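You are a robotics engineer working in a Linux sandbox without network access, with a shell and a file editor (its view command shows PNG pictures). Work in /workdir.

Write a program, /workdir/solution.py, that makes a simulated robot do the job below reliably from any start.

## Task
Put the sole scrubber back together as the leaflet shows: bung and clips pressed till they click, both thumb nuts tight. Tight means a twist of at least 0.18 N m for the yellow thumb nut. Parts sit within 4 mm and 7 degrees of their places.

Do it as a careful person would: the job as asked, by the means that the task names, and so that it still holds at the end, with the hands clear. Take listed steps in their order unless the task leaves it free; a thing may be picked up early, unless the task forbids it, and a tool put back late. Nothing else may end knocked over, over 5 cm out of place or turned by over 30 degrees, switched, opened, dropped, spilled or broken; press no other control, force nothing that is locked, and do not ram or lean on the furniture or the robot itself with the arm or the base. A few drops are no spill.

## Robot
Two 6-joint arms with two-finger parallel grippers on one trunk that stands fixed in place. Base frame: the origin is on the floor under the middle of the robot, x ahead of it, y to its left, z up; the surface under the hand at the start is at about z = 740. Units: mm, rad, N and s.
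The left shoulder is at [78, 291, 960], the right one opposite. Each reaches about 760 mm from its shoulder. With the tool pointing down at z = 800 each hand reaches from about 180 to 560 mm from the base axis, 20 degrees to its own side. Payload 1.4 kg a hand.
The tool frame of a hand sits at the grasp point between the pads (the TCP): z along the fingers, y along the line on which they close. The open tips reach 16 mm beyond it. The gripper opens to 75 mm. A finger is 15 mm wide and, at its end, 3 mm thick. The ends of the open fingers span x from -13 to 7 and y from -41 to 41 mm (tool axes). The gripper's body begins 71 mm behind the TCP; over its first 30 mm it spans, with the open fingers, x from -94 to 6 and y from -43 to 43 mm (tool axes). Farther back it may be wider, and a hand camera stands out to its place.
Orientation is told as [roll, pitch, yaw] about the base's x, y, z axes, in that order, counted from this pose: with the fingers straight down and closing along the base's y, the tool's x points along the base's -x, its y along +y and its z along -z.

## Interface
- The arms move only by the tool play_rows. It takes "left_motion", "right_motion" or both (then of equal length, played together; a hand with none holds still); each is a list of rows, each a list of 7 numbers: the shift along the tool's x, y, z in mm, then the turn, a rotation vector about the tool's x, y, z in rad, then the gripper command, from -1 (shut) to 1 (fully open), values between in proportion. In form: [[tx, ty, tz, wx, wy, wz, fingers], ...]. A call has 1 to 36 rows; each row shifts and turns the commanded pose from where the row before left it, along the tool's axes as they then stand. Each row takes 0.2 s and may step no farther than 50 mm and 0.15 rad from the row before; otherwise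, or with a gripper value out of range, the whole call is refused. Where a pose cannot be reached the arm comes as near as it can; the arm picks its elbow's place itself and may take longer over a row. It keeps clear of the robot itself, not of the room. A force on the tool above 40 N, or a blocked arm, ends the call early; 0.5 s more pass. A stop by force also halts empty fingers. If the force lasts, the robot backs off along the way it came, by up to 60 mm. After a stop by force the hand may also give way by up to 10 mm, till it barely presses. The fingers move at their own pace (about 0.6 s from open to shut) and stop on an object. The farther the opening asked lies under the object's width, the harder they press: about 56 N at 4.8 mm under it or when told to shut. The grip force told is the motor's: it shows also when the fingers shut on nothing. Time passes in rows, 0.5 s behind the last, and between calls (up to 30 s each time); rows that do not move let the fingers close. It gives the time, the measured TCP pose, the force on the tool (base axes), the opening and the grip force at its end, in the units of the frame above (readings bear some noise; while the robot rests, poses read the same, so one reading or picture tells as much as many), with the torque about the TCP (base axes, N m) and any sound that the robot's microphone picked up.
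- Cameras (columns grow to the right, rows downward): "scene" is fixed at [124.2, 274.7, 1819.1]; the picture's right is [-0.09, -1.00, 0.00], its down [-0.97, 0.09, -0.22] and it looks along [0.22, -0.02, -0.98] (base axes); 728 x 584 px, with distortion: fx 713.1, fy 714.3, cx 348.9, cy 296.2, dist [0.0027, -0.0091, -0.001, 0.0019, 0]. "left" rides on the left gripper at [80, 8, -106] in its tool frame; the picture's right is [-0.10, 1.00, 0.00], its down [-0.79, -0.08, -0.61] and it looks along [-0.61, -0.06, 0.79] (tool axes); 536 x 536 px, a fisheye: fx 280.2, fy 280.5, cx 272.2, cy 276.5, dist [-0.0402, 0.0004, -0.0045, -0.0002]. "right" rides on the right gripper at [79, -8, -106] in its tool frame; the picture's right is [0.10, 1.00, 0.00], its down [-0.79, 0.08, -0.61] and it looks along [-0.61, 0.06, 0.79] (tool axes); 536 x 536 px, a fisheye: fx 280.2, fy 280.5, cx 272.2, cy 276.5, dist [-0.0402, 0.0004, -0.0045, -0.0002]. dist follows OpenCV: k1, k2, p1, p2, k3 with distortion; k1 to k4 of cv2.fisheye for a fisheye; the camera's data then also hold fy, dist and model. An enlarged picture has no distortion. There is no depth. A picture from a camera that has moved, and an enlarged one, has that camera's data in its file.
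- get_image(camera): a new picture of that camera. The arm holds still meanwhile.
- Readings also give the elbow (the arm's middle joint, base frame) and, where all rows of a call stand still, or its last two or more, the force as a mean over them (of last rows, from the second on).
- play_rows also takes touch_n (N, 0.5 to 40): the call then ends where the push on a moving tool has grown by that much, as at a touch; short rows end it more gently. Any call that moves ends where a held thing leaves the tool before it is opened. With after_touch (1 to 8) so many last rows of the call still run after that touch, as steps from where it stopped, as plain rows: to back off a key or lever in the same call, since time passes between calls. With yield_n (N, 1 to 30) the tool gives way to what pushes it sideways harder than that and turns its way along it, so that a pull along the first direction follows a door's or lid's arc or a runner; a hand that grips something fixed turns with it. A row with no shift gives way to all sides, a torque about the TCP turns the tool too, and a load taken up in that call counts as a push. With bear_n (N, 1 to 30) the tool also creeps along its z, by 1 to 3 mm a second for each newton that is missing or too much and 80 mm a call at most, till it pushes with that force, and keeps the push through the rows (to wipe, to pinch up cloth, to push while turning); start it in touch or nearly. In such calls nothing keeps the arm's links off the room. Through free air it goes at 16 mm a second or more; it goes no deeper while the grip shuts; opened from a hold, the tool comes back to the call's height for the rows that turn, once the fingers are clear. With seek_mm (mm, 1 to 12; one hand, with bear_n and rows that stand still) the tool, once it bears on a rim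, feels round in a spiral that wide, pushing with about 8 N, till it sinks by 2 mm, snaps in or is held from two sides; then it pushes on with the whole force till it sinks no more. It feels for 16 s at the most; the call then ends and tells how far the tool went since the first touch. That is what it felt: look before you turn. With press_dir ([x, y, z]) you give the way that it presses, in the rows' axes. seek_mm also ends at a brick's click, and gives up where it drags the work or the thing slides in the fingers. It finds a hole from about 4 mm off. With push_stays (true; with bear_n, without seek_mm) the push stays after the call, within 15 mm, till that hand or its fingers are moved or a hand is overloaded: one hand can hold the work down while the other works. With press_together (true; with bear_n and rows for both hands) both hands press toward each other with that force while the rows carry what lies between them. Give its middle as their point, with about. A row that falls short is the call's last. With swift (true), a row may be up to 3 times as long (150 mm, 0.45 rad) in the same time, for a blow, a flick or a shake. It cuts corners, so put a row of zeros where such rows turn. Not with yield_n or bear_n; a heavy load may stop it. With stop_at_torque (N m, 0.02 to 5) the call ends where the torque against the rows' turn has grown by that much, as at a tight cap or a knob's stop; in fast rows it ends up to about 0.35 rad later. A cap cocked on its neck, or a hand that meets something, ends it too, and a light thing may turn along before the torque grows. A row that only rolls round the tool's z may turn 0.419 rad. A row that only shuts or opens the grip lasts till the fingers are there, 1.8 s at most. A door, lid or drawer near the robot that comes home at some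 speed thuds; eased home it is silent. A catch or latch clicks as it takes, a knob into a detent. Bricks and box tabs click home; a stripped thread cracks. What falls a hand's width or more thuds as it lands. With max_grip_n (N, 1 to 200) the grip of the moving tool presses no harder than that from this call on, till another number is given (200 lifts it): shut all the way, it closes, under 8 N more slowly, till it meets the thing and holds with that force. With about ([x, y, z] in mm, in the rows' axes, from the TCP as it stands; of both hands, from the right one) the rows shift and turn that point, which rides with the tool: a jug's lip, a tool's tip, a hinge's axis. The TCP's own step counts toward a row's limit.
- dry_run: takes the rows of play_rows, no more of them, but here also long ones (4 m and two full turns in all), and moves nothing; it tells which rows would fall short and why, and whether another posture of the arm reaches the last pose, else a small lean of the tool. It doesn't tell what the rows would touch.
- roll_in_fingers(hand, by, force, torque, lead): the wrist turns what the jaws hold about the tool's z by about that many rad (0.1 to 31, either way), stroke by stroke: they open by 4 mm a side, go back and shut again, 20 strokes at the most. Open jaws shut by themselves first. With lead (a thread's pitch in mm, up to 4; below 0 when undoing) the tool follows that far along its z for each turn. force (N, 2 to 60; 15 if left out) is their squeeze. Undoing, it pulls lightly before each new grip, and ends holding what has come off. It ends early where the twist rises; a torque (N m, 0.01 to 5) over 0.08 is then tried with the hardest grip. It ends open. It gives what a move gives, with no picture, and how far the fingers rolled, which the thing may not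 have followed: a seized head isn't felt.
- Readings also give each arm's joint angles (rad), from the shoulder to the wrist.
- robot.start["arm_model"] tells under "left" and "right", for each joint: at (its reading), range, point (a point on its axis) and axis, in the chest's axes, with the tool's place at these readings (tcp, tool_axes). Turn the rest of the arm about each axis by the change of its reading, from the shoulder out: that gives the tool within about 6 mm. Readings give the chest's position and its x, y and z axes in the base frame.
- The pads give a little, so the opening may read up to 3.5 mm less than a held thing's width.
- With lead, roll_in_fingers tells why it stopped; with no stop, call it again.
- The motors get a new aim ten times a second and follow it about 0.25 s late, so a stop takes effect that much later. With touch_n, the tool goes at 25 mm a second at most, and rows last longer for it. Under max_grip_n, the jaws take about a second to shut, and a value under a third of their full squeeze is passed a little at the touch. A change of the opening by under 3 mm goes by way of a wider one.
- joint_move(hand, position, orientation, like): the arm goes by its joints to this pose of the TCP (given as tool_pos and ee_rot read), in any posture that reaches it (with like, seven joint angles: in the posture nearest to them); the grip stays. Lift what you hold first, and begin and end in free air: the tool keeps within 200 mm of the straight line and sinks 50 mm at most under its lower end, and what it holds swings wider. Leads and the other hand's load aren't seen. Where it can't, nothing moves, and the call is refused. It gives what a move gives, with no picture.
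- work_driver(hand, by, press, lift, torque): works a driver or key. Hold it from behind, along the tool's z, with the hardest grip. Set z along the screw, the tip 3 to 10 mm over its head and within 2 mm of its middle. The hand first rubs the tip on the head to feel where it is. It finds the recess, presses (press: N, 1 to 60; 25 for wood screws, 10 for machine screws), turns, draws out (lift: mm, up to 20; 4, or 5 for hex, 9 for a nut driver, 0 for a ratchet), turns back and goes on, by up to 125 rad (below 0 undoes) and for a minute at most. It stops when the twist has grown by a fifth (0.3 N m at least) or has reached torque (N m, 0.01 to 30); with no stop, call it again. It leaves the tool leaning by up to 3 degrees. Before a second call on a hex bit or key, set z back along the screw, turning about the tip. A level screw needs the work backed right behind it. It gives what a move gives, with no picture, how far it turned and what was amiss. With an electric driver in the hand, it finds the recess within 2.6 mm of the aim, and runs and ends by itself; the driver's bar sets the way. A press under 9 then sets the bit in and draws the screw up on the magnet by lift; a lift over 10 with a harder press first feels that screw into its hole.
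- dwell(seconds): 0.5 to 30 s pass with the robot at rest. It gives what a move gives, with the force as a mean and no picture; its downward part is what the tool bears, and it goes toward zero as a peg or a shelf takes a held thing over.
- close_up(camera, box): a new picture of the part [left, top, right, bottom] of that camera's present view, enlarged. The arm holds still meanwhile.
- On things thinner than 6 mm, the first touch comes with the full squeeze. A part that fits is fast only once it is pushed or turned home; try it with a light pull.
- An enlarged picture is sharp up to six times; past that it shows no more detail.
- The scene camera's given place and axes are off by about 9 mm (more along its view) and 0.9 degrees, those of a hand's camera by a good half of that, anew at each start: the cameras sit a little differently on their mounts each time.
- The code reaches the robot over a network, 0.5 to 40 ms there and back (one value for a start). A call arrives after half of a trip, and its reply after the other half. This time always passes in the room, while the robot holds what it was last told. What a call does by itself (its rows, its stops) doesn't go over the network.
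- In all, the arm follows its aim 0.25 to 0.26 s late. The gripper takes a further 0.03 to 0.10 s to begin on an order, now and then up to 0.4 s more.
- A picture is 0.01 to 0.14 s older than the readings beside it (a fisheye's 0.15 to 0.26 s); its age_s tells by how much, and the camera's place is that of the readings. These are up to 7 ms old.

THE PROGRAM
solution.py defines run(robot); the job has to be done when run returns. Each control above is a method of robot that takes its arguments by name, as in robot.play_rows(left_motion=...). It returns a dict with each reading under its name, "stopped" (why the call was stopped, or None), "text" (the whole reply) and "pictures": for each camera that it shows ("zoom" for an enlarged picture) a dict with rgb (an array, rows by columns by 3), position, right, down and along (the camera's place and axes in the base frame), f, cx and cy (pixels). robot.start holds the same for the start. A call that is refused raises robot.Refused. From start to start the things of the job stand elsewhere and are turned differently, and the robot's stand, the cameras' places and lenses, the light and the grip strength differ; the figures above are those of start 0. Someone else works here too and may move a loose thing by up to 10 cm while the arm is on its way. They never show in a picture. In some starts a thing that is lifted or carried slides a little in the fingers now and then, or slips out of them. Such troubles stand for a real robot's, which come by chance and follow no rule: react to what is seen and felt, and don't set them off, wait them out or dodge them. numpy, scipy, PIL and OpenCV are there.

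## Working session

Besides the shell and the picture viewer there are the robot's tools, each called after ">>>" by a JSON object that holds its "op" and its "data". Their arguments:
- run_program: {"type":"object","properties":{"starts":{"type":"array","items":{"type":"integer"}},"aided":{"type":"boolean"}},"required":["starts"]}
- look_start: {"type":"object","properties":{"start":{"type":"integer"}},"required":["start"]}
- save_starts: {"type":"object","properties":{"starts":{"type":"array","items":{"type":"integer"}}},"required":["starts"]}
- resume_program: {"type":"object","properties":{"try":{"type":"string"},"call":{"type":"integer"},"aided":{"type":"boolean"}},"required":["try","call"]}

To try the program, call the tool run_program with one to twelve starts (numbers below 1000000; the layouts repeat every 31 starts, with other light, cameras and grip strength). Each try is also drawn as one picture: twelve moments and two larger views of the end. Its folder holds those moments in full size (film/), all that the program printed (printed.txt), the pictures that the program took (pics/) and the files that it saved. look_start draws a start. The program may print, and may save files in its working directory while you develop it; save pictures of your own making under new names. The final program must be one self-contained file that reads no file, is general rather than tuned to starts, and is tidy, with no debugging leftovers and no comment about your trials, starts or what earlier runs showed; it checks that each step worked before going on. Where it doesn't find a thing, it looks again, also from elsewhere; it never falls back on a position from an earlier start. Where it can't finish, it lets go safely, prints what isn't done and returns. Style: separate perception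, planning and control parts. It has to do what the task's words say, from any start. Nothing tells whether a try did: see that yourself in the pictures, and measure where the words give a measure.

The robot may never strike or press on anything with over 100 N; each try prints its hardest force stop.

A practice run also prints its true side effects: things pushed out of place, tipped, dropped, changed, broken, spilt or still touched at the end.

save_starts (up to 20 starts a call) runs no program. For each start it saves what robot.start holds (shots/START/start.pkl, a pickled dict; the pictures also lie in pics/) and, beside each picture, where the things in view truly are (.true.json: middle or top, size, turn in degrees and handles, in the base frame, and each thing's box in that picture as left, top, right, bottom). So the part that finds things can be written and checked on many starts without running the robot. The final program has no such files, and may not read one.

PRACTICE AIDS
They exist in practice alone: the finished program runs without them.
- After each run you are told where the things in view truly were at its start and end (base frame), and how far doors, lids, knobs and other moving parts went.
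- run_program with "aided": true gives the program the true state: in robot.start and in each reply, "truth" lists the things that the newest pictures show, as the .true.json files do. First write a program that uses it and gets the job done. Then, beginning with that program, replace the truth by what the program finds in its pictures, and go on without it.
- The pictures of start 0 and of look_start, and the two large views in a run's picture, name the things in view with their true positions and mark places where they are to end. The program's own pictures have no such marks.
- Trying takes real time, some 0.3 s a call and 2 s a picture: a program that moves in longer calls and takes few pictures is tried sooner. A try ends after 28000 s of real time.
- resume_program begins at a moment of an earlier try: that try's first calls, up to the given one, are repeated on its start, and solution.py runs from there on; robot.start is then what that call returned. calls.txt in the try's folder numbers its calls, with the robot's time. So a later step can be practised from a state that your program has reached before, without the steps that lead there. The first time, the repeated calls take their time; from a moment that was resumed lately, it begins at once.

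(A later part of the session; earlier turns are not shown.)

```bash
cd /workdir; cat src/p_plan.py src/r_control.py
```

```text
# =============================================================================
# Planning
# =============================================================================

TILTS = np.radians(np.arange(-45, 76, 7.5))
TIP_CORNERS = np.array([(7, 0, 16), (-6, 0, 16), (-20, 0, 0)], float)
GAPS = ((10.0, 0.0), (6.0, 0.3), (3.5, 0.9))
RELEASE_GAP = 3.5
LEAST_SLACK = 5.0
CLEAR_SIGHT = unit(vec(-0.3, 0, 1))


@functools.lru_cache(maxsize=None)
def gripper_skin(opening):
    """Points all over the gripper, and the room in mm that each should keep."""
    fingers = [solid.skin(5 if solid.middle[2] > -13 else 9) for solid in finger_solids(opening)]
    rest = [solid.skin(15) for solid in palm_solids(opening) + CAMERA_SOLIDS + [ROLL_MOTOR]]
    points = np.vstack(fingers + rest)
    return points, np.clip(2.5 + 0.1 * (16 - points[:, 2]), 2.5, 12), len(rest[-1])


def hold_pose(hold, tilt):
    """The tool's pose in a part's frame when it holds the part with a tilt."""
    tool = tool_pose(np.zeros(3), hold.yaw, tilt)
    tool = tool.shifted(-tool(PAD))
    return tool.shifted(UP * (hold.tips - tool(TIP_CORNERS)[:, 2].min()))


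@dataclass
class Pick:
    """How to take a thing: the tool's pose on it, the way out from there, and how wide the fingers open."""
    hand: str
    hold: Hold
    tilt: float
    tool: Pose
    way_out: np.ndarray
    opening: float
    cost: float

    def path(self):
        return [self.tool, self.tool.shifted(UP * 12), self.tool.shifted(UP * 12 + self.way_out)]


class Planner:
    """Chooses grips and paths that the arms reach and that keep clear of all that is known."""

    def __init__(self, calibration, world, without=None):
        self.calibration, self.world = calibration, world
        placed = world.obstacles(without) + [(TRUNK, calibration.stand())]
        self.solids = [solid.placed(pose) for solids, pose in placed for solid in solids]

    def distance(self, points, enough):
        """Each point's distance from the obstacles, as far as it is below `enough`."""
        flat = points.reshape(-1, 3).astype(np.float32)
        distance = np.full(len(flat), enough, np.float32)
        columns = np.ascontiguousarray(flat.T)
        for solid in self.solids:
            low, high = solid.corners.min(axis=0) - enough, solid.corners.max(axis=0) + enough
            near = np.nonzero((columns[2] < high[2]) & (columns[0] > low[0]) & (columns[0] < high[0])
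                              & (columns[1] > low[1]) & (columns[1] < high[1]))[0]
            distance[near] = np.minimum(distance[near], solid.depth(flat[near]))
        return distance.reshape(points.shape[:-1])

    def clearance(self, tools, joints, opening, load=None, least=0.0):
        """The share of the wanted room that the gripper and its load keep at each tool pose, 1 being all of it."""
        skin, wanted, motor = gripper_skin(round(opening))
        points = np.repeat(skin[None], len(tools), axis=0)
        unroll = Rotation.from_rotvec(joints[:, 5:] * UP * self.calibration.arms["left"].roll_sense).as_matrix()
        points[:, -motor:] = (points[:, -motor:] - ROLL_AXIS) @ unroll + ROLL_AXIS
        if load is not None:
            points = np.concatenate([points, np.repeat(load[None], len(tools), axis=0)], axis=1)
            wanted = np.concatenate([wanted, np.full(len(load), 2.0)])
        points = points @ np.array([tool.R.T for tool in tools]) + np.array([tool.p for tool in tools])[:, None]
        wanted = np.maximum(wanted, least)
        return np.minimum((self.distance(points, wanted.max()) / wanted).min(axis=1), 1)

    def costs(self, hand, chains, opening):
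        """What it costs to pass through each chain of tool poses, for want of reach and room (inf: impossible)."""
        joints, slack = self.calibration.solve(hand, [tool for chain in chains for tool in chain])
        joints, slack = joints.reshape(len(chains), -1, 6), slack.reshape(len(chains), -1).min(axis=1)
        room = np.where(slack > LEAST_SLACK, 1.0, 0.0)
        for stage in range(joints.shape[1]):
            alive = np.nonzero(room > 0.2)[0]
            if len(alive):
                tools = [chains[index][stage] for index in alive]
                room[alive] = np.minimum(room[alive], self.clearance(tools, joints[alive, stage], opening))
        posture = 0.05 * np.abs(joints[:, 0, 5]) + 0.1 * np.abs(joints[:, 0, 4] - math.pi / 2)
        return np.where(room > 0.2, 3 * (1 - room) + np.clip(1 - slack / 30, 0, 1) + posture, np.inf)

    def best_pick(self, hand, thing, hold, tilt, near=None):
        """The cheapest way to take a thing with one hold and tilt, or None."""
        kind, floor = thing.kind, thing.pose(thing.kind.corners)[:, 2].min()
        tools = [thing.pose @ Pose(R) @ hold_pose(hold, tilt) for R in kind.alike]
        tools = [tool for tool in tools if tool.R[2, 2] < -0.5 and abs(tool.R[2, 1]) < (0.6 if kind is ROLLER else 0.3)]
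        lifts = [max(floor + 3 - tool(TIP_CORNERS)[:, 2].min(), 0) for tool in tools]
        tools = [tool.shifted(UP * lift) for tool, lift in zip(tools, lifts) if lift < 6]
        if not tools:
            return None
        top, best = thing.pose(kind.corners)[:, 2].max(), None
        for gap, gap_cost in GAPS:
            opening = min(hold.width + 2 * gap, WIDE_OPEN)
            picks = []
            for tool in tools:
                rise = max(top - tool(TIP_CORNERS)[:, 2].min() + 10, 32)
                cost = gap_cost + hold.cost + 0.5 * abs(tool.R[2, 1]) + (3 * near.gap(tool)[1] if near else 0)
                picks += [Pick(hand, hold, tilt, tool, UP * rise, opening, cost),
                          Pick(hand, hold, tilt, tool, tool.R[:, 2] * rise / tool.R[2, 2], opening, cost + 0.3)]
            chains = [[pick.tool, pick.tool.toward(pick.path()[2], 0.5), pick.path()[2]] for pick in picks]
            for pick, cost in zip(picks, self.costs(hand, chains, opening)):
                pick.cost += cost
            for pick in sorted(picks, key=lambda pick: pick.cost):
                if pick.cost >= (best.cost if best else np.inf):
                    break
                if self.lifts_freely(thing, pick):
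                    best = pick
            if best and best.cost < 0.5:
                break
        return best

    def lifts_freely(self, thing, pick):
        """Whether the palm spares the thing, and the thing comes out without brushing anything."""
        skin = thing.pose(thing.kind.skin)
        in_tool = pick.tool.inv()(skin)
        if min(solid.depth(in_tool).min() for solid in palm_solids(round(pick.opening))) < 6:
            return False
        distance = self.distance(np.stack([skin + UP * 12 + pick.way_out * share for share in (0, 0.5, 1)]), 4.0)
        return distance[1:].min() >= min(distance[0].min() - 0.5, 3.0)

    def best_place(self, hand, kind, grip, width, seat, near=None):
        """The cheapest turn of a seat for a part held with `grip` (the tool in its frame), and the cost."""
        turned = [seat @ Pose(R) for R in kind.alike]
        turned = [pose for pose in turned if (pose @ grip).R[2, 2] < -0.2]
        if not turned:
            return seat, np.inf
        heights = np.linspace(0, hover_height(kind, seat), 4)
        costs = self.costs(hand, [[(pose @ grip).shifted(UP * z) for z in heights] for pose in turned], width + 2 * RELEASE_GAP)
        costs += [0.6 * abs((pose @ grip).R[2, 1]) + (0.5 * near.gap(pose @ grip)[1] if near else 0) for pose in turned]
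        return turned[costs.argmin()], costs.min()

    def choose(self, thing, seats, hands=HANDS):
        """The cheapest way to bring a thing to one of some seats, as a Pick and the turned seat, or None."""
        kind, best, best_cost = thing.kind, None, np.inf
        for tilt in sorted(TILTS, key=lambda tilt: abs(tilt - 0.25)):
            tilt_cost = 0.8 * abs(tilt - 0.25)
            for hand, hold in itertools.product(hands, kind.holds):
                pick = self.best_pick(hand, thing, hold, tilt) if tilt_cost + hold.cost < best_cost else None
                for seat in seats if pick and tilt_cost + pick.cost < best_cost else ():
                    turned, cost = self.best_place(hand, kind, thing.pose.inv() @ pick.tool, hold.width, seat)
                    if tilt_cost + pick.cost + cost < best_cost:
                        best, best_cost = (pick, seat, turned), tilt_cost + pick.cost + cost
        self.last_cost = best_cost  #DEV
        return best

    def first_free(self, hand, tools, room):
        """The first of some tool poses that the arm reaches and that keeps so much room, or None."""
        joints, slack = self.calibration.solve(hand, tools)
        for tool, angles in itertools.compress(zip(tools, joints), slack > 2 * LEAST_SLACK):
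            if self.clearance([tool], angles[None], WIDE_OPEN, least=room)[0] >= 1:
                return tool
        return None

    def lookout(self, hand, target, earlier=()):
        """A tool pose whose camera looks down on a target, unlike some earlier ones, or None."""
        toward = target - self.calibration.stand()(self.calibration.arms[hand].foot)
        bearing, options = math.atan2(toward[1], toward[0]), []
        for swing, tilt, distance in grid(both_ways(1.2, 0.4), np.arange(-0.45, 0.7, 0.18), range(290, 520, 45)):
            tool = tool_pose(np.zeros(3), bearing + swing, tilt)
            tool = tool.shifted(target - tool(self.calibration.mounts[hand].p + distance * CLEAR_SIGHT))
            cost = distance / 250 + abs(tilt + 0.1) + 0.2 * abs(swing)
            cost += sum(max(1.5 - np.linalg.norm(other.p - tool.p) / 100, 0) for other in earlier)
            if tool.p[2] > STUD_TOP + 45:
                options.append((cost, tool))
        return self.first_free(hand, [tool for _, tool in sorted(options, key=lambda option: option[0])], 45)

    def parking(self, hand):
        """A tool pose that leaves the table to the other arm."""
        foot = self.calibration.arms[hand].foot
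        bearings = np.sign(foot[1]) * vec(1.1, 0.9, 1.3, 1.5, 0.7, 1.7, 0.5)
        tools = [self.calibration.stand() @ tool_pose((*(foot + turn_z(bearing)[:, 0] * 235)[:2], 1015), bearing)
                 for bearing in bearings]
        return self.first_free(hand, tools, 70) or self.first_free(hand, tools, 35) or tools[0]

    def route(self, hand, start, goal, opening, load=None):
        """Joint angles to pass through from one set to another, and the share of the wanted room that they keep."""
        ends = [start, goal]
        tools = [self.calibration.tool(hand, joints) for joints in ends]
        enough = self.clearance(tools, np.array(ends), opening, load, 14).min() - 0.05
        ways = [[], *([a] for end in tools for a in self.raised(hand, end))]
        ways += [[a, b] for a in self.raised(hand, tools[0]) for b in self.raised(hand, tools[1])]
        ways = sorted(([start, *way, goal] for way in ways), key=lambda way: sum(map(joint_gap, way, way[1:])))
        rooms, best, best_room = {}, None, -np.inf
        for way in ways:
            room = 1.0
            for a, b in zip(way, way[1:]):
                key = a.tobytes(), b.tobytes()
                if key not in rooms and room > best_room:
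                    joints = np.linspace(a, b, math.ceil(joint_gap(a, b) / 18) + 2)
                    rooms[key] = self.clearance([self.calibration.tool(hand, q) for q in joints], joints, opening, load, 14).min()
                room = min(room, rooms.get(key, -np.inf))
            if room > best_room:
                best, best_room = way, room
            if room >= enough:
                break
        return best, best_room

    def raised(self, hand, tool):
        """Joint angles that hold the tool higher, and nearer to the arm's foot where that is needed."""
        inward = unit((self.calibration.stand()(self.calibration.arms[hand].foot) - tool.p) * (1, 1, 0))
        found = []
        for height in (z for z in (30, 75, 120, 165, 215) if z > tool.p[2] - 20):
            pulls = [tool.shifted(UP * (height - tool.p[2]) + inward * pull) for pull in (0, 25, 50, 90, 140, 200, -50, -100)]
            joints, slack = self.calibration.solve(hand, pulls)
            found += list(joints[slack > LEAST_SLACK][[0, 2] if (slack > LEAST_SLACK).sum() > 2 else slice(1)])
        return found


def joint_gap(a, b):
    """About how many mm the gripper goes between two sets of joint angles."""
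    return np.linalg.norm((b - a) * (450, 450, 400, 250, 200, 130))


def hover_height(kind, seat):
    """How far above its seat a part waits before it goes in."""
    return max(kind.entry, -seat.p[2] + 5) + 16


# =============================================================================
# Control: arms and cameras
# =============================================================================

STIFFNESS = vec(80, 80, 80, 11, 11, 11)
FRICTION = np.radians([0.45, 0.85, 0.6, 0.5, 0.52, 0.45])
BACKLASH = np.radians([0.14, 0.04, 0, 0, 0.07, 0.05])
STICKING = np.radians([0.06, 0.15, 0.15, 0.05, 0.05, 0.1])
ROWS_PER_CALL = 36
NO_LOAD = np.zeros(6)


class Stopped(Exception):
    """The robot ended a move early."""


class Arm:
    """One soft arm. Its commands lead the joints by what friction and any wanted push take."""

    def __init__(self, robot, hand, calibration):
        self.robot, self.hand, self.calibration = robot, hand, calibration
        self.kinematics = calibration.arms[hand]
        self.command = read_pose(robot.start, hand)
        self.joints = self.kinematics.joints_of(self.command)
        self.aim, self.sense, self.bend = self.joints.copy(), np.zeros(6), np.zeros(6)
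        self.leads = np.stack([-FRICTION, FRICTION])
        self.opening = self.asked = robot.start[hand + "_opening"]
        self.heard = ""

    @property
    def tool(self):
        return self.calibration.tool(self.hand, self.joints)

    def joints_for(self, tools):
        return self.calibration.solve(self.hand, tools)[0]

    def slopes(self, joints, point):
        """How a point of the tool (mm) and the tool's turn (rad) change with each joint."""
        tool = self.calibration.tool(self.hand, joints)
        others = [self.calibration.tool(self.hand, joints + step) for step in np.eye(6) * 1e-4]
        return np.array([[*(other(point) - tool(point)), *rotvec_of(other.R @ tool.R.T)] for other in others]).T / 1e-4

    def bend_for(self, point, force, torque=(0, 0, 0)):
        """How far the command must lead the joints for a point of the tool to exert a force and a torque."""
        return self.slopes(self.joints, point).T @ np.concatenate([np.divide(force, 1000), torque]) / STIFFNESS

    def lead(self):
        return self.leads.mean(axis=0) + self.sense * (self.leads[1] - self.leads[0]) / 2

    def row_to(self, joints):
        """The rows that bring the command to some joint angles."""
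        start, goal = self.command, self.kinematics.tool_at(np.clip(joints, *(self.kinematics.limits + (0.004, -0.004)).T))
        distance, angle = start.gap(goal)
        count = max(math.ceil(distance / 49), math.ceil(angle / 0.147), 1)
        rows = []
        for share in np.arange(1, count + 1) / count:
            pose = start.toward(goal, share)
            step, self.command = self.command.inv() @ pose, pose
            rows.append([*map(float, step.p), *map(float, rotvec_of(step.R)), self.fingers()])
        return rows

    def fingers(self):
        return float(np.clip(2 * self.asked / WIDE_OPEN - 1, -1, 1))

    def still(self, count):
        return [[0.0] * 6 + [self.fingers()]] * count

    def rows_along(self, path, bend=NO_LOAD):
        """The rows that take the joints through a path, while the bend changes evenly to a new one."""
        rows = []
        for joints, share in zip(path, np.arange(1, len(path) + 1) / len(path)):
            self.sense = np.clip(self.sense + (joints - self.aim) / 0.0004, -1, 1)
            self.aim = joints
            rows += self.row_to(joints + self.lead() + self.bend + share * (bend - self.bend))
        self.bend = bend
        return rows

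    def play(self, rows, **options):
        for first in range(0, len(rows), ROWS_PER_CALL):
            reply = self.robot.play_rows(**{self.hand + "_motion": rows[first:first + ROWS_PER_CALL]}, **options)
            self.take_in(reply)
            if reply["stopped"]:
                self.command, self.aim = read_pose(reply, self.hand), self.joints
                self.sense, self.bend = np.zeros(6), NO_LOAD
                raise Stopped(reply["stopped"])

    def take_in(self, reply):
        read = self.kinematics.joints_of(read_pose(reply, self.hand))
        before, self.joints = self.joints, np.clip(self.joints, read - BACKLASH, read + BACKLASH)
        self.calibration.moved(self.hand, np.abs(self.joints - before))
        self.opening = reply[self.hand + "_opening"]
        self.heard += reply.get("heard") or ""
        self.reply = reply  #DEV

    def swing(self, way, pace=40.0):
        """Goes through free air by way of some joint angles, at up to `pace` mm a row."""
        way = np.array([self.aim, *way])
        marks = np.cumsum([0, *map(joint_gap, way, way[1:])])
        ramp = np.arange(1, 200)
        count = next(n for n in ramp if np.minimum(np.minimum(ramp[:n], ramp[:n][::-1]) / 3, 1).sum() * pace >= marks[-1])
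        steps = np.minimum(np.minimum(ramp[:count], ramp[:count][::-1]) / 3, 1)
        along = np.cumsum(steps) / steps.sum() * marks[-1]
        self.go_freely(np.stack([np.interp(along, marks, column) for column in way.T], 1))

    def glide(self, tools, pace=10.0):
        """Goes through free air along straight lines between tool poses."""
        self.go_freely(self.line(tools, pace))

    def line(self, tools, pace):
        """Joint angles along straight lines from the present aim through some tool poses."""
        poses = [self.calibration.tool(self.hand, self.aim)]
        for tool in tools:
            start = poses[-1]
            distance, angle = start.gap(tool)
            count = max(math.ceil((distance + 150 * angle) / pace), 1)
            poses += [start.toward(tool, share) for share in np.arange(1, count + 1) / count]
        return self.joints_for(poses[1:])

    def go_freely(self, path):
        """Follows a path without touching anything, and learns how far the command had to lead."""
        driven = np.abs(path[-1] - self.aim) > 1e-4
        self.play(self.rows_along(path) + self.still(1))
        short = np.clip(self.aim - self.joints, -0.03, 0.03) * driven
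        self.leads += 0.6 * short * np.stack([self.sense < -0.5, self.sense > 0.5])
        self.leads += 0.15 * short * np.stack([self.sense > 0.5, self.sense < -0.5])

    def settle(self, tool, point, within, tries=5):
        """Brings a point of the tool to where a pose has it, leaving sticky joints alone where others can do it."""
        weights = vec(1, 1, 0.4, 50, 50, 50)
        for _ in range(tries):
            now = self.tool
            miss = np.concatenate([tool(point) - now(point), rotvec_of(tool.R @ now.R.T)]) * weights
            if np.linalg.norm(miss) < within:
                return
            slopes = self.slopes(self.joints, point) * weights[:, None]
            free = np.abs(np.linalg.lstsq(slopes, miss, rcond=1e-3)[0]) > STICKING
            free[3:5] = True
            step = np.zeros(6)
            step[free] = np.linalg.lstsq(slopes[:, free], miss, rcond=1e-3)[0]
            self.aim = self.joints
            self.sense[~free] = 0
            self.go_freely([self.joints + step])

    def push(self, tool, point, force, pace=3.0, rest=1):
        """Aims for a tool pose while building up a force at a point of the tool."""
        path = self.line([tool], pace)
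        bend = self.bend_for(point, force)
        count = math.ceil(joint_gap(bend, self.bend) / 12)
        path = np.vstack([path, np.repeat(path[-1:], max(count - len(path), 0), axis=0)])
        self.play(self.rows_along(path, bend) + self.still(rest))

    def relax(self):
        """Takes all strain out of the arm where it stands."""
        strain = self.aim + self.bend - self.joints
        self.aim, self.sense, self.bend = self.joints, np.zeros(6), strain
        self.play(self.rows_along([self.joints] * math.ceil(joint_gap(strain, 0) / 15 + 0.01)) + self.still(1))

    def grip(self, opening, force=200):
        self.asked = opening
        self.play(self.still(2), max_grip_n=force)


class Eyes:
    """Takes the cameras' pictures."""

    def __init__(self, robot, calibration):
        self.robot, self.calibration = robot, calibration

    def capture(self, arm, picture=None):
        picture = picture or self.robot.get_image(camera=arm.hand)["pictures"][arm.hand]
        return Capture(arm.hand, arm.joints, arm.opening, picture, white_of(picture["rgb"]))

    def close_up(self, capture, points, margin):
        """An enlarged part of a capture that shows some points."""
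        view = self.calibration.shot(capture).view
        pixels = view.project(points)
        half = np.clip(np.ptp(pixels, axis=0).max() / 2 + margin, view.size[0] / 12, view.size[0] / 2)
        middle = np.clip((pixels.min(axis=0) + pixels.max(axis=0)) / 2, half, np.subtract(view.size, half))
        box = [float(value) for value in (*(middle - half), *(middle + half))]
        picture = self.robot.close_up(camera=capture.hand, box=box)["pictures"]["zoom"]
        zoom = View(picture)
        probes = grid(*(np.arange(8, size - 8, 8) for size in zoom.size))
        wide = view.pixels_of(zoom.rays_of(probes))
        ratio = [sample(zoom.rgb[..., k], probes).mean() / sample(view.rgb[..., k], wide).mean() for k in range(3)]
        return Capture(capture.hand, capture.joints, capture.opening, picture, capture.white * np.float32(ratio))

    def overview(self, picture=None):
        picture = picture or self.robot.get_image(camera="scene")["pictures"]["scene"]
        view = View(picture)
        view.pose = self.calibration.stand() @ view.pose
        return Shot(view, white_of(view.rgb), [(TRUNK, self.calibration.stand())])
```

```bash
cd /workdir; cat src/s_survey.py src/t_handle.py exp/harness.py exp/m2.py exp/m3.py build.py
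```

```text
# =============================================================================
# Control: moving about and looking round
# =============================================================================

SIGHTS = ((0, 0, -20), (-270, -40, TABLE), (270, -30, TABLE), (110, 150, TABLE), (0, -160, TABLE))


class Unfinished(Exception):
    """The job can't be carried on."""


class Station:
    """The robot at its table: its arms and eyes, and what it has learnt through them."""

    def __init__(self, robot):
        self.robot = robot
        self.calibration = Calibration(robot.start)
        self.world = World()
        self.eyes = Eyes(robot, self.calibration)
        self.arms = {hand: Arm(robot, hand, self.calibration) for hand in HANDS}
        self.parked = set()

    def planner(self, without=None):
        return Planner(self.calibration, self.world, without)

    def travel(self, arm, tool, load=None):
        """Takes a hand to a pose by a clear way, once the other one is out of it."""
        for other in self.arms.values():
            if other is not arm:
                self.park(other)
        self.parked.discard(arm.hand)
        self.swing_to(arm, tool, load)

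    def swing_to(self, arm, tool, load=None):
        way, room = self.planner().route(arm.hand, arm.aim, arm.joints_for([tool])[0], arm.asked, load)
        note("route", arm.hand, len(way), round(room, 2))  #DEV
        arm.swing(way[1:])

    def park(self, arm):
        if arm.hand not in self.parked:
            self.swing_to(arm, self.planner().parking(arm.hand))
            self.parked.add(arm.hand)

    def look(self, arm, screens=()):
        """A new capture, after the calibration has learnt from it."""
        capture = self.eyes.capture(arm)
        self.sight_scrubber(capture, screens)
        return capture

    def sight_scrubber(self, capture, screens=()):
        shot = self.calibration.shot(capture).behind([*self.world.assembled(), *screens])
        fit = fit_scrubber(shot, self.calibration.doubt(capture))
        used = fit.share > 0.6 and fit.amount > 40 and self.calibration.observe(capture, fit)
        show_scrubber(self, capture, shot, fit, used)  #DEV
        return used

    def overview(self):
        """The scene camera's shot, set right by the scrubber where it shows that."""
        shot = self.eyes.overview()
        fit = fit_scrubber(shot.behind(self.world.assembled()), 0.025, 0.01)
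        note("overview", round(fit.share, 2), round(fit.amount), fit.pose.twist)  #DEV
        if fit.share > 0.5:
            shot.view.pose = fit.pose.inv() @ shot.view.pose
        return shot

    def locate_scrubber(self):
        """Finds the scrubber roughly, turning the arms aside for another look if need be. Gives the hands' captures."""
        captures = [self.eyes.capture(arm, self.robot.start["pictures"][hand]) for hand, arm in self.arms.items()]
        shots = [self.eyes.overview(self.robot.start["pictures"]["scene"]), *map(self.calibration.shot, captures)]
        for bearing in (0.3, -0.3, 0.8, None):
            pose, score = max(map(find_scrubber, shots), key=lambda found: found[1])
            note("scrubber", pose.p, round(math.degrees(pose.yaw)), round(score, 2))  #DEV
            if score > 0.68:
                self.calibration.set_scrubber(pose)
                return captures
            if bearing is None:
                raise Unfinished("the scrubber was not found")
            for arm in self.arms.values():
                foot, yaw = arm.kinematics.foot, bearing * np.sign(arm.kinematics.foot[1])
                tool = tool_pose((*(foot + turn_z(yaw)[:, 0] * 290)[:2], 1050), yaw, 0.3)
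                arm.swing([arm.kinematics.joints_of(tool)])
                captures.append(self.eyes.capture(arm))
            shots = [self.eyes.overview(), *map(self.calibration.shot, captures[-2:])]

    def survey(self):
        """Looks over the table with both hands, sets the calibration right and notes all things."""
        captures = self.locate_scrubber()
        planner = self.planner()
        for hand, arm in self.arms.items():
            for tool in filter(None, (planner.lookout(hand, vec(*sight)) for sight in SIGHTS)):
                self.travel(arm, tool)
                captures.append(self.eyes.capture(arm))
            self.park(arm)
            captures.append(self.eyes.capture(arm))
            fingers = fit_fingers(self.calibration, [capture for capture in captures if capture.hand == hand])
            note("fingers", hand, round(fingers.share, 2), fingers.pose.twist)  #DEV
            if fingers.share > 0.6:
                self.calibration.set_camera(hand, fingers)
        unused = [capture for capture in sorted(captures, key=self.off_centre) if not self.sight_scrubber(capture)]
        if len(unused) == len(captures):
            raise Unfinished("the scrubber was not seen clearly")
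        shots = [self.overview(), *map(self.calibration.shot, captures)]
        leaflet, score = find_leaflet([shot.behind([(SCRUBBER_BODY, Pose())]) for shot in shots])
        note("leaflet", leaflet.p, round(math.degrees(leaflet.yaw)), round(score, 2))  #DEV
        if score > 0.45:
            self.world.set_leaflet(leaflet)
        shots = [shot.behind(self.world.screens()) for shot in shots]
        self.world.board = find_board(self.world.plan(shots, BOARD_TOP))
        for kind in STEPS:
            self.world.take_in(shots, kind)
        show_world(self, shots)  #DEV

    def off_centre(self, capture):
        """The angle between the scrubber and the clearest part of a capture's view."""
        camera, tool = (get(capture.hand, capture.joints) for get in (self.calibration.camera, self.calibration.tool))
        return math.acos(-unit(camera.p) @ tool.R @ CLEAR_SIGHT)


# =============================================================================
# Control: taking and setting parts
# =============================================================================


@dataclass
class Held:
    """A part between the fingers, with its pose in the tool's frame."""
    kind: Kind
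    hold: Hold
    grip: Pose

    def tool_for(self, pose, height=0.0):
        return pose.shifted(UP * height) @ self.grip.inv()


class Handler(Station):
    """Takes parts from the table and sets them into their seats."""

    def study(self, arm, thing):
        """Looks closely at a loose thing; gives it as it lies now, or None if it is gone."""
        world, kind = self.world, thing.kind
        screens = world.screens() + world.bodies(thing)
        capture = self.look(arm)
        shot = self.calibration.shot(capture).behind(screens)
        seen = identify([shot], kind, thing.middle, world.level_at(thing.middle), 14)
        note("study", kind.name, round(seen.score, 2), seen.middle - thing.middle)  #DEV
        world.loose.remove(thing)
        if seen.score > 0.6:
            zoom = self.calibration.shot(self.eyes.close_up(capture, seen.pose(kind.corners), 14)).behind(screens)
            fit = fit_resting(zoom, seen)
            show_part("rest", zoom, kind, fit, seen.pose)  #DEV
            if fit.share > 0.4:
                world.loose.append(Thing(kind, fit.pose, max(seen.score, 0.9)))
                return world.loose[-1]
        world.take_in([self.calibration.shot(capture).behind(world.screens())], kind)
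        return None

    def take(self, thing, pick):
        """Picks a thing up; gives it as Held, or None if it wasn't where it was expected or wasn't caught."""
        arm, kind = self.arms[pick.hand], thing.kind
        arm.asked = pick.opening
        self.travel(arm, pick.path()[-1])
        seen = self.study(arm, thing)
        if seen is None or seen.pose.gap(thing.pose)[0] > 20:
            return None
        planned, pick = pick, self.planner(seen).best_pick(pick.hand, seen, pick.hold, pick.tilt, pick.tool)
        if pick is None or pick.tool.gap(planned.tool)[1] > 0.5:
            return None
        on, above, top = pick.path()
        arm.asked = pick.opening
        arm.glide([top, above])
        arm.settle(above, PAD, 1.2, tries=2)
        arm.glide([on], 5)
        arm.settle(on, PAD, 1.2, tries=2)
        grip = arm.tool.inv() @ seen.pose
        note("at part", on.inv()(arm.tool.p), np.degrees(on.gap(arm.tool)[1]).round(2))  #DEV
        arm.grip(0)
        note("gripped", arm.opening, "of", pick.hold.width, on.inv()(arm.tool.p), arm.reply[arm.hand + "_grasp_force"])  #DEV
        caught = -5 < arm.opening - pick.hold.width < 3
        if not caught:
            arm.grip(pick.opening)
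        arm.relax()
        arm.glide([above, top])
        if not caught:
            return None
        self.world.loose.remove(seen)
        return Held(kind, pick.hold, grip.shifted((0, -grip(kind.middle)[1], 0)))

    def inspect(self, arm, held):
        """Looks at the scrubber and at the held part, and tells whether that part is still there."""
        capture = self.look(arm, [(held.kind.body, arm.tool @ held.grip)])
        zoom = self.calibration.shot(self.eyes.close_up(capture, (arm.tool @ held.grip)(held.kind.corners), 22))
        fit = fit_held(zoom.behind(self.world.screens()), held.kind, arm.tool, held.grip)
        show_part("held", zoom.behind(self.world.screens()), held.kind, fit, arm.tool @ held.grip, [(SCRUBBER_BODY + [drum(7.4, (-53, -52), centre=(0, WELL_Y))], Pose())])  #DEV
        if fit.share > 0.35:
            held.grip = arm.tool.inv() @ fit.pose
        return fit.share > 0.35

    def bring(self, arm, held, seat):
        """Carries a part over its seat; gives the seat as it is best turned for the grip."""
        kind = held.kind
        turned, _ = self.planner().best_place(arm.hand, kind, held.grip.inv(), held.hold.width, seat)
        self.travel(arm, held.tool_for(turned, hover_height(kind, seat)), held.grip(kind.skin))
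        return turned

    def height_over(self, arm, held, seat):
        return arm.tool(held.grip.p)[2] - seat.p[2]

    def let_go(self, arm, held, rise):
        arm.relax()
        arm.grip(min(held.hold.width + 2 * RELEASE_GAP, WIDE_OPEN))
        arm.glide([arm.tool.shifted(UP * rise)])


# ---- development harness ----
import pickle, time, traceback, os, copy
np.set_printoptions(precision=2, suppress=True, linewidth=200)
T0 = time.time()
DEV = dict(robot=None, n=0, images=True)


def note(*a):
    r = DEV["robot"]
    with open("notes.txt", "a") as f:
        print(f"[{r.calls if r else 0:3d} {time.time() - T0:4.0f}s]", *a, file=f)


def _dot(im, p, col, r=14):
    if np.abs(p).max() < 5000:
        cv2.circle(im, tuple(map(int, np.round(p * 16))), r, col, -1, cv2.LINE_AA, 4)


def save_overlay(name, shot, edges=(), wires=()):
    if not DEV["images"]:
        return
    im = shot.view.rgb.copy()
    for solids, pose in wires:
        eye = pose.inv()(shot.eye)
        P = np.vstack([s.outline(eye, 3 / shot.scale(pose(solids[0].middle)))[0] for s in solids])
        ok = cast(solids, eye, unit(P - eye))[0] > np.linalg.norm(P - eye, axis=1) - 1.0
        for p in shot.view.project(pose(P[ok])):
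            _dot(im, p, (255, 0, 255), 8)
    for shape, pose in edges:
        e = shape.match(shot, pose, 3.5)
        for p, w, x, rr in zip(shot.view.project(pose(e.points)), e.weights, e.expected, e.misfit(pose)):
            _dot(im, p, (0, 255, 0) if w > .3 * x and abs(rr) < 1.4 else (255, 0, 0))
    os.makedirs("dbg", exist_ok=True)
    DEV["n"] += 1
    cv2.imwrite(f"dbg/{DEV['robot'].calls:03d}_{DEV['n']:03d}_{name}.jpg", im[:, :, ::-1])


def show_scrubber(station, capture, shot, fit, used):
    note("  base", capture.hand, "share %.2f amount %d" % (fit.share, fit.amount), used, np.degrees(fit.pose.twist[:3]), fit.pose.p,
         "chi %.1f" % station.calibration.last[1] if used else "")
    save_overlay("base", shot, [(SCRUBBER, fit.pose)])


def show_part(name, shot, kind, fit, guess, wires=()):
    d = (guess.inv() @ fit.pose).twist
    note("  " + name, kind.name, "share %.2f amount %d" % (fit.share, fit.amount), np.degrees(guess.R @ d[:3]), guess.R @ d[3:])
    save_overlay(name, shot, [(kind.shape, fit.pose)], wires)


def true_of(word):
    return [{k: t[k] for k in t if k in ("centre", "yaw", "tilt", "foot_top_z", "size")} for t in DEV.get("truth", []) if word in t["name"]]


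def show_world(st, shots):
    S = st.calibration.stand().inv()
    for k in STEPS:
        note(k.name, *[f"{t.middle[:2].round()} yaw {math.degrees(t.pose.yaw):.0f} lean {math.degrees(t.pose.lean):.0f} s {t.score:.2f};" for t in st.world.candidates(k)])
    save_overlay("world", shots[0], wires=st.world.bodies() + ([([st.world.board], Pose())] if st.world.board else []) + st.world.backdrop[:1])


class Recorder:
    """Counts calls and keeps the replies without their pixels."""

    def __init__(self, robot, calls=0):
        self.robot, self.calls, self.log = robot, calls, []
        self.start, self.Refused = robot.start, robot.Refused

    def __getattr__(self, name):
        def call(**kw):
            self.calls += 1
            try:
                reply = getattr(self.robot, name)(**kw)
            except self.Refused as e:
                note("REFUSED", name, e)
                raise
            light = {k: v for k, v in reply.items() if k != "pictures"}
            light["pictures"] = {c: {**p, "rgb": cv2.imencode(".png", p["rgb"], [cv2.IMWRITE_PNG_COMPRESSION, 1])[1]} for c, p in reply.get("pictures", {}).items()}
            self.log.append((self.calls, name, kw, light))
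            if reply.get("stopped"):
                note("STOPPED", reply["stopped"])
            if reply.get("truth"):
                DEV["truth"] = reply["truth"]
            extra = [l for l in reply["text"].split("\n") if not l.startswith(("left", "right", "time_s", "chest", "stops so", "truth"))]
            if extra and name not in ("get_image", "close_up"):
                note("TEXT", extra, {k: v for k, v in reply.items() if not k.startswith(("left", "right", "time_s", "chest", "text", "pictures", "stopped", "truth"))})
            return reply
        return call

    def save(self):
        pickle.dump(dict(start=self.start, log=self.log), open("log.pkl", "wb"))


def _shared():
    names = {"robot": DEV["robot"]}
    for i, k in enumerate(STEPS):
        names[f"kind{i}"] = k
        names.update({f"seat{i}_{j}": s for j, s in enumerate(k.seats)})
        names.update({f"hold{i}_{j}": s for j, s in enumerate(k.holds)})
    names.update({n: v for n, v in globals().items() if isinstance(v, (type, Solid))})
    return names


def checkpoint(name, *state):
    ids = {id(v): n for n, v in _shared().items()}

    class P(pickle.Pickler):
        def persistent_id(self, obj):
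            return ids.get(id(obj))

        def reducer_override(self, obj):
            if id(type(obj)) in ids and not isinstance(obj, type) and type(obj).__module__ == Pose.__module__:
                return object.__new__, (type(obj),), obj.__dict__
            return NotImplemented
    os.makedirs("ck", exist_ok=True)
    P(open(f"ck/{DEV['robot'].calls:03d}_{name}.pkl", "wb")).dump(state)
    note("CHECKPOINT", name)


def restore(path):
    names = _shared()

    class U(pickle.Unpickler):
        def persistent_load(self, n):
            return names[n]
    return U(open(path, "rb")).load()


def harnessed(body, calls=0):
    def run(robot):
        DEV["robot"] = robot = Recorder(robot, calls)
        try:
            body(robot)
        except Exception:
            note(traceback.format_exc())
            print(traceback.format_exc()[-600:])
        finally:
            robot.save()
            note("end")
    return run


def state(st, arm, held, turned, tag):
    part = arm.tool @ held.grip
    note(tag, "off", part.p - turned.p, "rot", np.degrees(rotvec_of(part.R @ turned.R.T)), "F", arm.reply[arm.hand + "_force"], "open", arm.opening, "short", np.degrees(arm.aim - arm.joints))


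def one(st, kind, forces):
    for attempt in range(3):
        thing = st.world.candidates(kind)[0]
        pick, seat, turned = st.planner(thing).choose(thing, st.world.free_seats(kind))
        note("PLAN", kind.name, pick.hand, round(math.degrees(pick.tilt)), pick.opening, round(pick.cost, 2))
        held = st.take(thing, pick)
        if held:
            break
    arm = st.arms[pick.hand]
    turned = st.bring(arm, held, seat)
    st.inspect(arm, held)
    arm.glide([held.tool_for(turned, kind.entry + 5)], 8)
    st.inspect(arm, held)
    checkpoint("hover", st, held, seat, turned, arm.hand)
    arm.settle(held.tool_for(turned, kind.entry + 2), held.grip.p, 0.5)
    state(st, arm, held, turned, "settled")
    for h in [*np.arange(kind.entry - 5, 2, -12), 0]:
        arm.push(held.tool_for(turned, h), held.grip.p, -2 * UP)
        state(st, arm, held, turned, f"h{h}")
        if st.height_over(arm, held, turned) > h + 8:
            break
    for f in forces:
        arm.push(held.tool_for(turned), held.grip.p, -f * UP)
        state(st, arm, held, turned, f"f{f}")
    arm.relax()
    state(st, arm, held, turned, "relaxed")
    st.inspect(arm, held)
    st.let_go(arm, held, hover_height(kind, seat))
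    st.world.seated.append((kind, seat))
    capture = st.look(arm)
    zoom = st.calibration.shot(st.eyes.close_up(capture, seat(kind.corners), 22)).behind([(SCRUBBER_BODY, Pose())])
    show_part("done", zoom, kind, fit_resting(zoom, Thing(kind, turned, 1)), turned)
    checkpoint("done", st)


def body(robot):
    st, = restore("/workdir/tmp/re/009_start29/ck/026_survey.pkl")
    one(st, BUNG, (5, 10, 15, 20, 25))
    one(st, SIEVE, (5,))
    one(st, ROLLER, (5,))


run = harnessed(body, 26)


def state(st, arm, held, turned, tag):
    part = arm.tool @ held.grip
    note(tag, "off", part.p - turned.p, "rot", np.degrees(rotvec_of(part.R @ turned.R.T)), "F", arm.reply[arm.hand + "_force"], "open", arm.opening, "short", np.degrees(arm.aim - arm.joints))


def body(robot):
    st, held, seat, turned, hand = restore("/workdir/runs/010_start29/ck/042_hover.pkl")
    arm, kind = st.arms[hand], held.kind
    arm.settle(held.tool_for(turned, kind.entry + 2), held.grip.p, 0.6, 3)
    state(st, arm, held, turned, "settled")
    arm.push(held.tool_for(turned, kind.entry - 2), held.grip.p, -2 * UP)
    state(st, arm, held, turned, "touch")
    st.look(arm); note(DEV.get("truth"))
    arm.play(arm.still(4), bear_n=28, seek_mm=6, press_dir=[float(v) for v in -UP @ arm.tool.R])
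    state(st, arm, held, turned, "seek")
    note(arm.reply["text"])
    checkpoint("seek", st, held, seat, turned, hand)
    arm.play(arm.still(2))
    state(st, arm, held, turned, "still")
    arm.command = arm.kinematics.tool_at(arm.joints).shifted(-UP * 20)
    arm.aim, arm.bend = arm.joints, NO_LOAD
    arm.play(arm.row_to(arm.joints + 0) + arm.still(1))
    state(st, arm, held, turned, "eased")
    arm.grip(34)
    state(st, arm, held, turned, "open")
    arm.glide([arm.tool.shifted(UP * 85)])
    state(st, arm, held, turned, "up")
    r = robot.joint_move(hand=hand, position=[float(v) for v in arm.command.p], orientation=[float(v) for v in Rotation.from_matrix(arm.command.R @ TOOL_DOWN).as_euler("xyz")])
    arm.take_in(r)
    state(st, arm, held, turned, "joint_move")
    capture = st.look(arm)
    zoom = st.calibration.shot(st.eyes.close_up(capture, seat(kind.corners), 22)).behind([(SCRUBBER_BODY, Pose())])
    show_part("done", zoom, kind, fit_resting(zoom, Thing(kind, turned, 1)), turned)
    note(true_of("bung"))


run = harnessed(body, 42)
"""build.py [exp/main.py]: development build with harness;  build.py final: the plain program."""
import sys,glob,os,re
head=open('/workdir/src/0_head.py').read() if os.path.exists('/workdir/src/0_head.py') else ''
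text=head+''.join(open(f).read() for f in sorted(glob.glob('/workdir/src/[a-x]_*.py')))
if sys.argv[1:]==['final']:
    text=''.join(l for l in (text+open('/workdir/src/z_main.py').read()).splitlines(True) if not l.rstrip().endswith('#DEV'))
else:
    if os.path.exists('/workdir/src/z_main.py'): text+=open('/workdir/src/z_main.py').read()
    text+=open('/workdir/exp/harness.py').read()
    text+=open(sys.argv[1]).read() if len(sys.argv)>1 else '\n\nrun = harnessed(run)\n'
open('/workdir/solution.py','w').write(text)
```

```bash
cd /workdir; cat dev.py viz.py t24.py mkck.py mont.py; ls runs runs/010_start29/dbg; tail -30 runs/010_start29/notes.txt | cut -c1-220
```

```text
import sys,json,glob,pickle,os
sys.path.insert(0,'/workdir/src')
for f in sorted(glob.glob('/workdir/src/[a-x]_*.py')): exec(compile(open(f).read(),f,'exec'))
np.set_printoptions(precision=2,suppress=True,linewidth=170)
def loadpic(f):
    d=json.load(open(f[:-4]+'.json')); d['rgb']=cv2.imread(f)[:,:,::-1]; return d
def loadview(f): return View(loadpic(f))
def loadstart(s): return pickle.load(open(f'/workdir/shots/{s}/start.pkl','rb'))
def truth(s):
    seen={}
    for f in glob.glob(f'/workdir/shots/{s%31}/pics/*.true.json'):
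        for t in json.load(open(f))['things']: seen[(t['name'],tuple(t['centre']))]=t
    return list(seen.values())
def montage(ims,cols,out,size=None):
    if size: ims=[cv2.resize(i,None,fx=size/max(i.shape[:2]),fy=size/max(i.shape[:2]),interpolation=cv2.INTER_AREA) for i in ims]
    H=max(i.shape[0] for i in ims);W=max(i.shape[1] for i in ims)
    rows=(len(ims)+cols-1)//cols
    M=np.zeros((rows*H,cols*W,3),np.uint8)
    for k,im in enumerate(ims): M[k//cols*H:k//cols*H+im.shape[0],k%cols*W:k%cols*W+im.shape[1]]=im
    cv2.imwrite(out,M[:,:,::-1])
exec(compile(open('/workdir/exp/harness.py').read(),'/workdir/exp/harness.py','exec'))
class Replay:
    """Serves a try's recorded replies in order."""
    class Refused(Exception): pass
    def __init__(s,run,calls=0):
        D=pickle.load(open(f'/workdir/runs/{run}/log.pkl','rb')); s.start=D['start']; s.log={c:(n,kw,r) for c,n,kw,r in D['log']}; s.calls=calls; DEV['robot']=s
    def reply(s,c):
        r=s.log[c][2]; return {**r,'pictures':{k:{**p,'rgb':cv2.imdecode(p['rgb'],1)} for k,p in r['pictures'].items()}}
    def __getattr__(s,name):
        def call(**kw):
            s.calls+=1; assert s.log[s.calls][0]==name,(s.calls,name,s.log[s.calls][0]); return s.reply(s.calls)
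        return call
from dev import *
def dot(im,p,scale,col,r=14):
    if np.abs(p).max()<5000:
        q=np.round(((p+.5)*scale-.5)*16).astype(int); cv2.circle(im,tuple(map(int,q)),r,col,-1,cv2.LINE_AA,4)
def canvas(view,scale,im): return cv2.resize(view.rgb,None,fx=scale,fy=scale,interpolation=cv2.INTER_CUBIC) if im is None else im
def draw_edges(shot,shape,pose,radius=3,scale=1,im=None):
    im=canvas(shot.view,scale,im); e=shape.match(shot,pose,radius)
    for p,w,x,rr in zip(shot.view.project(pose(e.points)),e.weights,e.expected,e.misfit(pose)):
        dot(im,p,scale,(0,255,0) if w>.3*x and abs(rr)<max(1.2,radius/2.5) else (255,0,0))
    return im
def draw_wire(view,solids,pose,scale=1,im=None,col=(255,0,255),spacing=1.0):
    im=canvas(view,scale,im); eye=pose.inv()(view.pose.p)
    P=np.vstack([s.outline(eye,spacing)[0] for s in solids])
    ok=cast(solids,eye,unit(P-eye))[0]>np.linalg.norm(P-eye,axis=1)-1.0
    for p in view.project(pose(P[ok])): dot(im,p,scale,col,8)
    return im
def label(im,t): 
    im=np.ascontiguousarray(im).copy(); cv2.putText(im,str(t),(4,16),0,.55,(0,0,0),3); cv2.putText(im,str(t),(4,16),0,.55,(255,255,0),1); return im
from viz import *
os.chdir('/workdir/tmp/re')
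def shot_at(R,st,c,hand='left',opening=None):
    """Shot of the zoom/get_image at call c, using the last move's reading."""
    m=max(k for k in R.log if k<c and R.log[k][0]=='play_rows'); r=R.log[m][2]
    w=max(k for k in R.log if k<=c and R.log[k][0]=='get_image'); wide=R.reply(w)['pictures'][hand]
    pic=list(R.reply(c)['pictures'].values())[0]
    q=st.calibration.arms[hand].joints_of(read_pose(r,hand))
    return st.calibration.shot(Capture(hand,q,r[hand+'_opening'],pic,white_of(wide['rgb']))),st.calibration.tool(hand,q)
if __name__=='__main__':
    R=Replay('010_start29',62); st,held,seat,turned,hand=restore('/workdir/runs/010_start29/ck/079_hover.pkl')
    ims=[]
    sh,tool=shot_at(R,st,79); f=fit_held(sh,SIEVE,tool,held.grip); print(f.pose.p)
    ims.append(draw_wire(sh.view,housing(),Pose(),2,im=draw_wire(sh.view,SIEVE.body,f.pose,2,col=(255,0,0)))[300:900,60:1000])
    sh,tool=shot_at(R,st,95)
    ims.append(cv2.resize(sh.view.rgb,None,fx=2,fy=2)[300:1072,200:800])
    montage(ims,2,'/workdir/tmp/a.png')
    for name,px in dict(axle_end=(287,187),face=(298,283),far=(330,512)).items(): print(name,sh.view.on_level(vec(*px),-41+(4 if name!='far' else 22)))
    print(st.world.candidates(ROLLER)[0].pose.p,st.calibration.stand()(vec(450,426,772)))
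from dev import *
for run in sys.argv[1:]:
    os.makedirs(f'/workdir/tmp/re/{run}',exist_ok=True); os.chdir(f'/workdir/tmp/re/{run}'); os.system('rm -rf dbg notes.txt')
    st=Handler(Replay(run)); st.survey(); checkpoint('survey',st); st,=restore(glob.glob('ck/*survey.pkl')[0])
    for k in STEPS:
        t=st.world.candidates(k)[0]; r=st.planner(t).choose(t,st.world.free_seats(k)); print(k.name,r and (r[0].hand,round(math.degrees(r[0].tilt)),r[0].cost))
import sys,cv2,numpy as np,os
out=sys.argv[1]; cols=int(sys.argv[2]); size=int(sys.argv[3]); fs=sys.argv[4:]
ims=[]
for f in fs:
    im=cv2.imread(f)
    s=size/max(im.shape[:2]); im=cv2.resize(im,None,fx=s,fy=s,interpolation=cv2.INTER_AREA if s<1 else cv2.INTER_CUBIC)
    cv2.putText(im,os.path.basename(f)[:-4],(4,14),0,0.45,(0,255,255),1)
    ims.append(im)
H=max(i.shape[0] for i in ims);W=max(i.shape[1] for i in ims)
rows=(len(ims)+cols-1)//cols
M=np.zeros((rows*H,cols*W,3),np.uint8)
for k,im in enumerate(ims): M[k//cols*H:k//cols*H+im.shape[0],k%cols*W:k%cols*W+im.shape[1]]=im
cv2.imwrite(out,M)
runs:
002_start1
004_start7
005_start10
006_start10
006_start21
006_start4
006_start8
007_start4
008_start10
008_start8
009_start13
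009_start17
009_start29
010_start29
011_start29

runs/010_start29/dbg:
028_001_base.jpg
029_002_rest.jpg
038_003_base.jpg
039_004_held.jpg
041_005_base.jpg
042_006_held.jpg
056_007_base.jpg
057_008_held.jpg
061_009_base.jpg
062_010_done.jpg
064_011_base.jpg
065_012_rest.jpg
075_013_base.jpg
076_014_held.jpg
078_015_base.jpg
079_016_held.jpg
086_017_base.jpg
087_018_held.jpg
091_019_base.jpg
092_020_done.jpg
094_021_base.jpg
095_022_rest.jpg
097_023_base.jpg
098_024_rest.jpg
100_025_base.jpg
101_026_rest.jpg
[ 92  331s] PLAN roller brush left 15 67.0 0.1
[ 92  331s] route left 3 1.0
[ 94  349s]   base left share 0.00 amount 0 False [0. 0. 0.] [0. 0. 0.] 
[ 94  349s] study roller brush 0.84 [6.21 3.1  0.  ]
[ 95  351s]   rest roller brush share 0.21 amount 17 [ 0.   -0.    0.11] [ 1.88  0.99 -0.26]
[ 95  351s] PLAN roller brush left 15 67.0 0.09
[ 95  352s] route left 2 1.0
[ 97  355s]   base left share 0.00 amount 0 False [0. 0. 0.] [0. 0. 0.] 
[ 97  355s] study roller brush 0.85 [0. 0. 0.]
[ 98  357s]   rest roller brush share 0.09 amount 6 [-0.   -0.    0.99] [ 1.25 -0.37 -0.16]
[ 98  357s] PLAN roller brush left 15 67.0 0.09
[ 98  357s] route left 2 1.0
[100  361s]   base left share 0.00 amount 0 False [0. 0. 0.] [0. 0. 0.] 
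[100  361s] study roller brush 0.85 [0. 0. 0.]
[101  364s]   rest roller brush share 0.09 amount 6 [ 0.   -0.    1.46] [ 1.26 -0.39 -0.17]
[101  364s] Traceback (most recent call last):
  File "solution.py", line 1930, in run
    body(robot)
    ~~~~^^^^^^^
  File "solution.py", line 1984, in body
    one(st, ROLLER, (5,))
    ~~~^^^^^^^^^^^^^^^^^^
  File "solution.py", line 1954, in one
    turned = st.bring(arm, held, seat)
  File "solution.py", line 1791, in bring
    kind = held.kind
           ^^^^^^^^^
AttributeError: 'NoneType' object has no attribute 'kind'

[101  364s] end
```

```bash
cd /workdir; cat t18.py; cat shots/29/pics/*scene*.true.json | python3 -c "
import json,sys
d=json.load(sys.stdin)
for t in (d if isinstance(d,list) else d.get('things',d)): print(t)" | cut -c1-330
```

```text
from viz import *
import time
B=pickle.load(open('tmp/bases.pkl','rb'))
NAMES={'red drain bung':BUNG,'steel sieve':SIEVE,'blue roller brush':ROLLER,'orange axle clip':CLIP,'black side brush':BRUSH,'yellow thumb nut':NUT,'green soap bottle':BOTTLE,'wooden draining board':BOARD}
def setup(s):
    d=loadstart(s); cal=Calibration(d); x,y,yaw=B[s]; cal.state[[0,1,3]]=x,y,yaw; S=cal.stand(); w=World(); w.leaflet=upright(-240,114,TABLE)
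    for t in truth(s):
        if t['name']=='leaflet' and abs(S(vec(*t['centre']))[0])<500: w.leaflet=S@upright(*t['centre'][:2],740,math.radians(t['yaw']))@upright(0,-72,0)
        if t['name'] in NAMES:
            k=NAMES[t['name']]; R=turn_z(math.radians(t['yaw']))
            if k is CLIP and t['tilt']>60: R=R@ON_SIDE
            w.loose.append(Thing(k,S@k.resting(R,*t['centre'][:2],t['foot_top_z'][0]),1,1))
    return cal,w
if __name__=='__main__':
  for s in map(int,sys.argv[1:]) if len(sys.argv)>1 else range(31):
    cal,w=setup(s); line=f'{s:2d} '; t0=time.time()
    for k in STEPS:
        for n in range(len(k.seats)):
            c=w.candidates(k)
            if not c: line+=' ---- |'; w.seated.append((k,w.free_seats(k)[0])); continue
            P=Planner(cal,w,c[0]); r=P.choose(c[0],w.free_seats(k)); w.loose.remove(c[0])
            if r:
                pick,seat,turned=r; g=c[0].pose.inv()@pick.tool; tl=math.degrees(math.asin(np.clip(-pick.tool.R[2,0],-1,1)))
                line+=f' {k.name.split()[-1][:3]} {pick.hand[0]}{tl:.0f} {P.last_cost:.1f} |'
            else: seat=w.free_seats(k)[0]; line+=f' {k.name.split()[-1][:3]} NONE{c[0].pose.p[:2].round()} |'
            w.seated.append((k,seat))
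    print(line,round(time.time()-t0),flush=True)
{'name': 'steel sieve', 'centre': [257.0, 320.0, 748.0], 'size': [110.0, 76.0, 16.0], 'yaw': -162.0, 'tilt': 0, 'foot_top_z': [740.0, 756.0], 'box': [330, 443, 424, 498]}
{'name': 'blue roller brush', 'centre': [450.0, 426.0, 771.0], 'size': [149.0, 47.0, 47.0], 'yaw': 97.0, 'tilt': 36, 'foot_top_z': [739.0, 804.0], 'box': [165, 446, 227, 552]}
{'name': 'green soap bottle', 'centre': [386.0, -205.0, 782.0], 'size': [34.0, 34.0, 85.0], 'yaw': 16.0, 'tilt': 0, 'foot_top_z': [740.0, 825.0], 'box': [347, 210, 366, 257]}
{'name': 'black side brush', 'centre': [422.0, -116.0, 767.0], 'size': [57.0, 57.0, 55.0], 'yaw': -153.0, 'tilt': 0, 'foot_top_z': [740.0, 795.0], 'box': [311, 243, 342, 262]}
{'name': 'black side brush', 'centre': [610.0, -147.0, 767.0], 'size': [57.0, 57.0, 55.0], 'yaw': -41.0, 'tilt': 0, 'foot_top_z': [740.0, 795.0], 'box': [217, 225, 250, 263]}
{'name': 'red drain bung', 'centre': [372.0, 398.0, 760.0], 'size': [22.0, 22.0, 22.0], 'yaw': -83.0, 'tilt': 0, 'foot_top_z': [749.0, 771.0], 'box': [259, 480, 278, 503]}
{'name': 'orange axle clip', 'centre': [246.0, -193.0, 753.0], 'size': [17.0, 28.0, 27.0], 'yaw': 67.0, 'tilt': 0, 'foot_top_z': [740.0, 767.0], 'box': [419, 247, 437, 267]}
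{'name': 'yellow thumb nut', 'centre': [294.0, 187.0, 748.0], 'size': [30.0, 30.0, 16.0], 'yaw': -57.0, 'tilt': 0, 'foot_top_z': [740.0, 756.0], 'box': [355, 380, 376, 400]}
{'name': 'orange axle clip', 'centre': [259.0, -39.0, 753.0], 'size': [17.0, 28.0, 27.0], 'yaw': 98.0, 'tilt': 0, 'foot_top_z': [740.0, 767.0], 'box': [402, 293, 419, 312]}
{'name': 'yellow thumb nut', 'centre': [390.0, -288.0, 748.0], 'size': [30.0, 30.0, 16.0], 'yaw': -130.0, 'tilt': 0, 'foot_top_z': [740.0, 756.0], 'box': [362, 221, 370, 233]}
```

```bash
cd /workdir; python3 mont.py tmp/a.png 3 536 runs/010_start29/dbg/094_021_base.jpg runs/010_start29/dbg/095_022_rest.jpg runs/010_start29/dbg/039_004_held.jpg runs/010_start29/dbg/075_013_base.jpg runs/010_start29/dbg/076_014_held.jpg runs/010_start29/dbg/029_002_rest.jpg; ls runs/010_start29/ runs/010_start29/pics | head -30
```

```text
runs/010_start29/:
calls.txt
ck
dbg
film
film.png
log.pkl
notes.txt
pics
printed.txt
solution.py

runs/010_start29/pics:
035_scene.json
035_scene.png
037_left.json
037_left.png
038_zoom.json
038_zoom.png
050_left.json
050_left.png
051_zoom.json
051_zoom.png
053_left.json
053_left.png
054_zoom.json
054_zoom.png
071_left.json
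071_left.png
072_zoom.json
```

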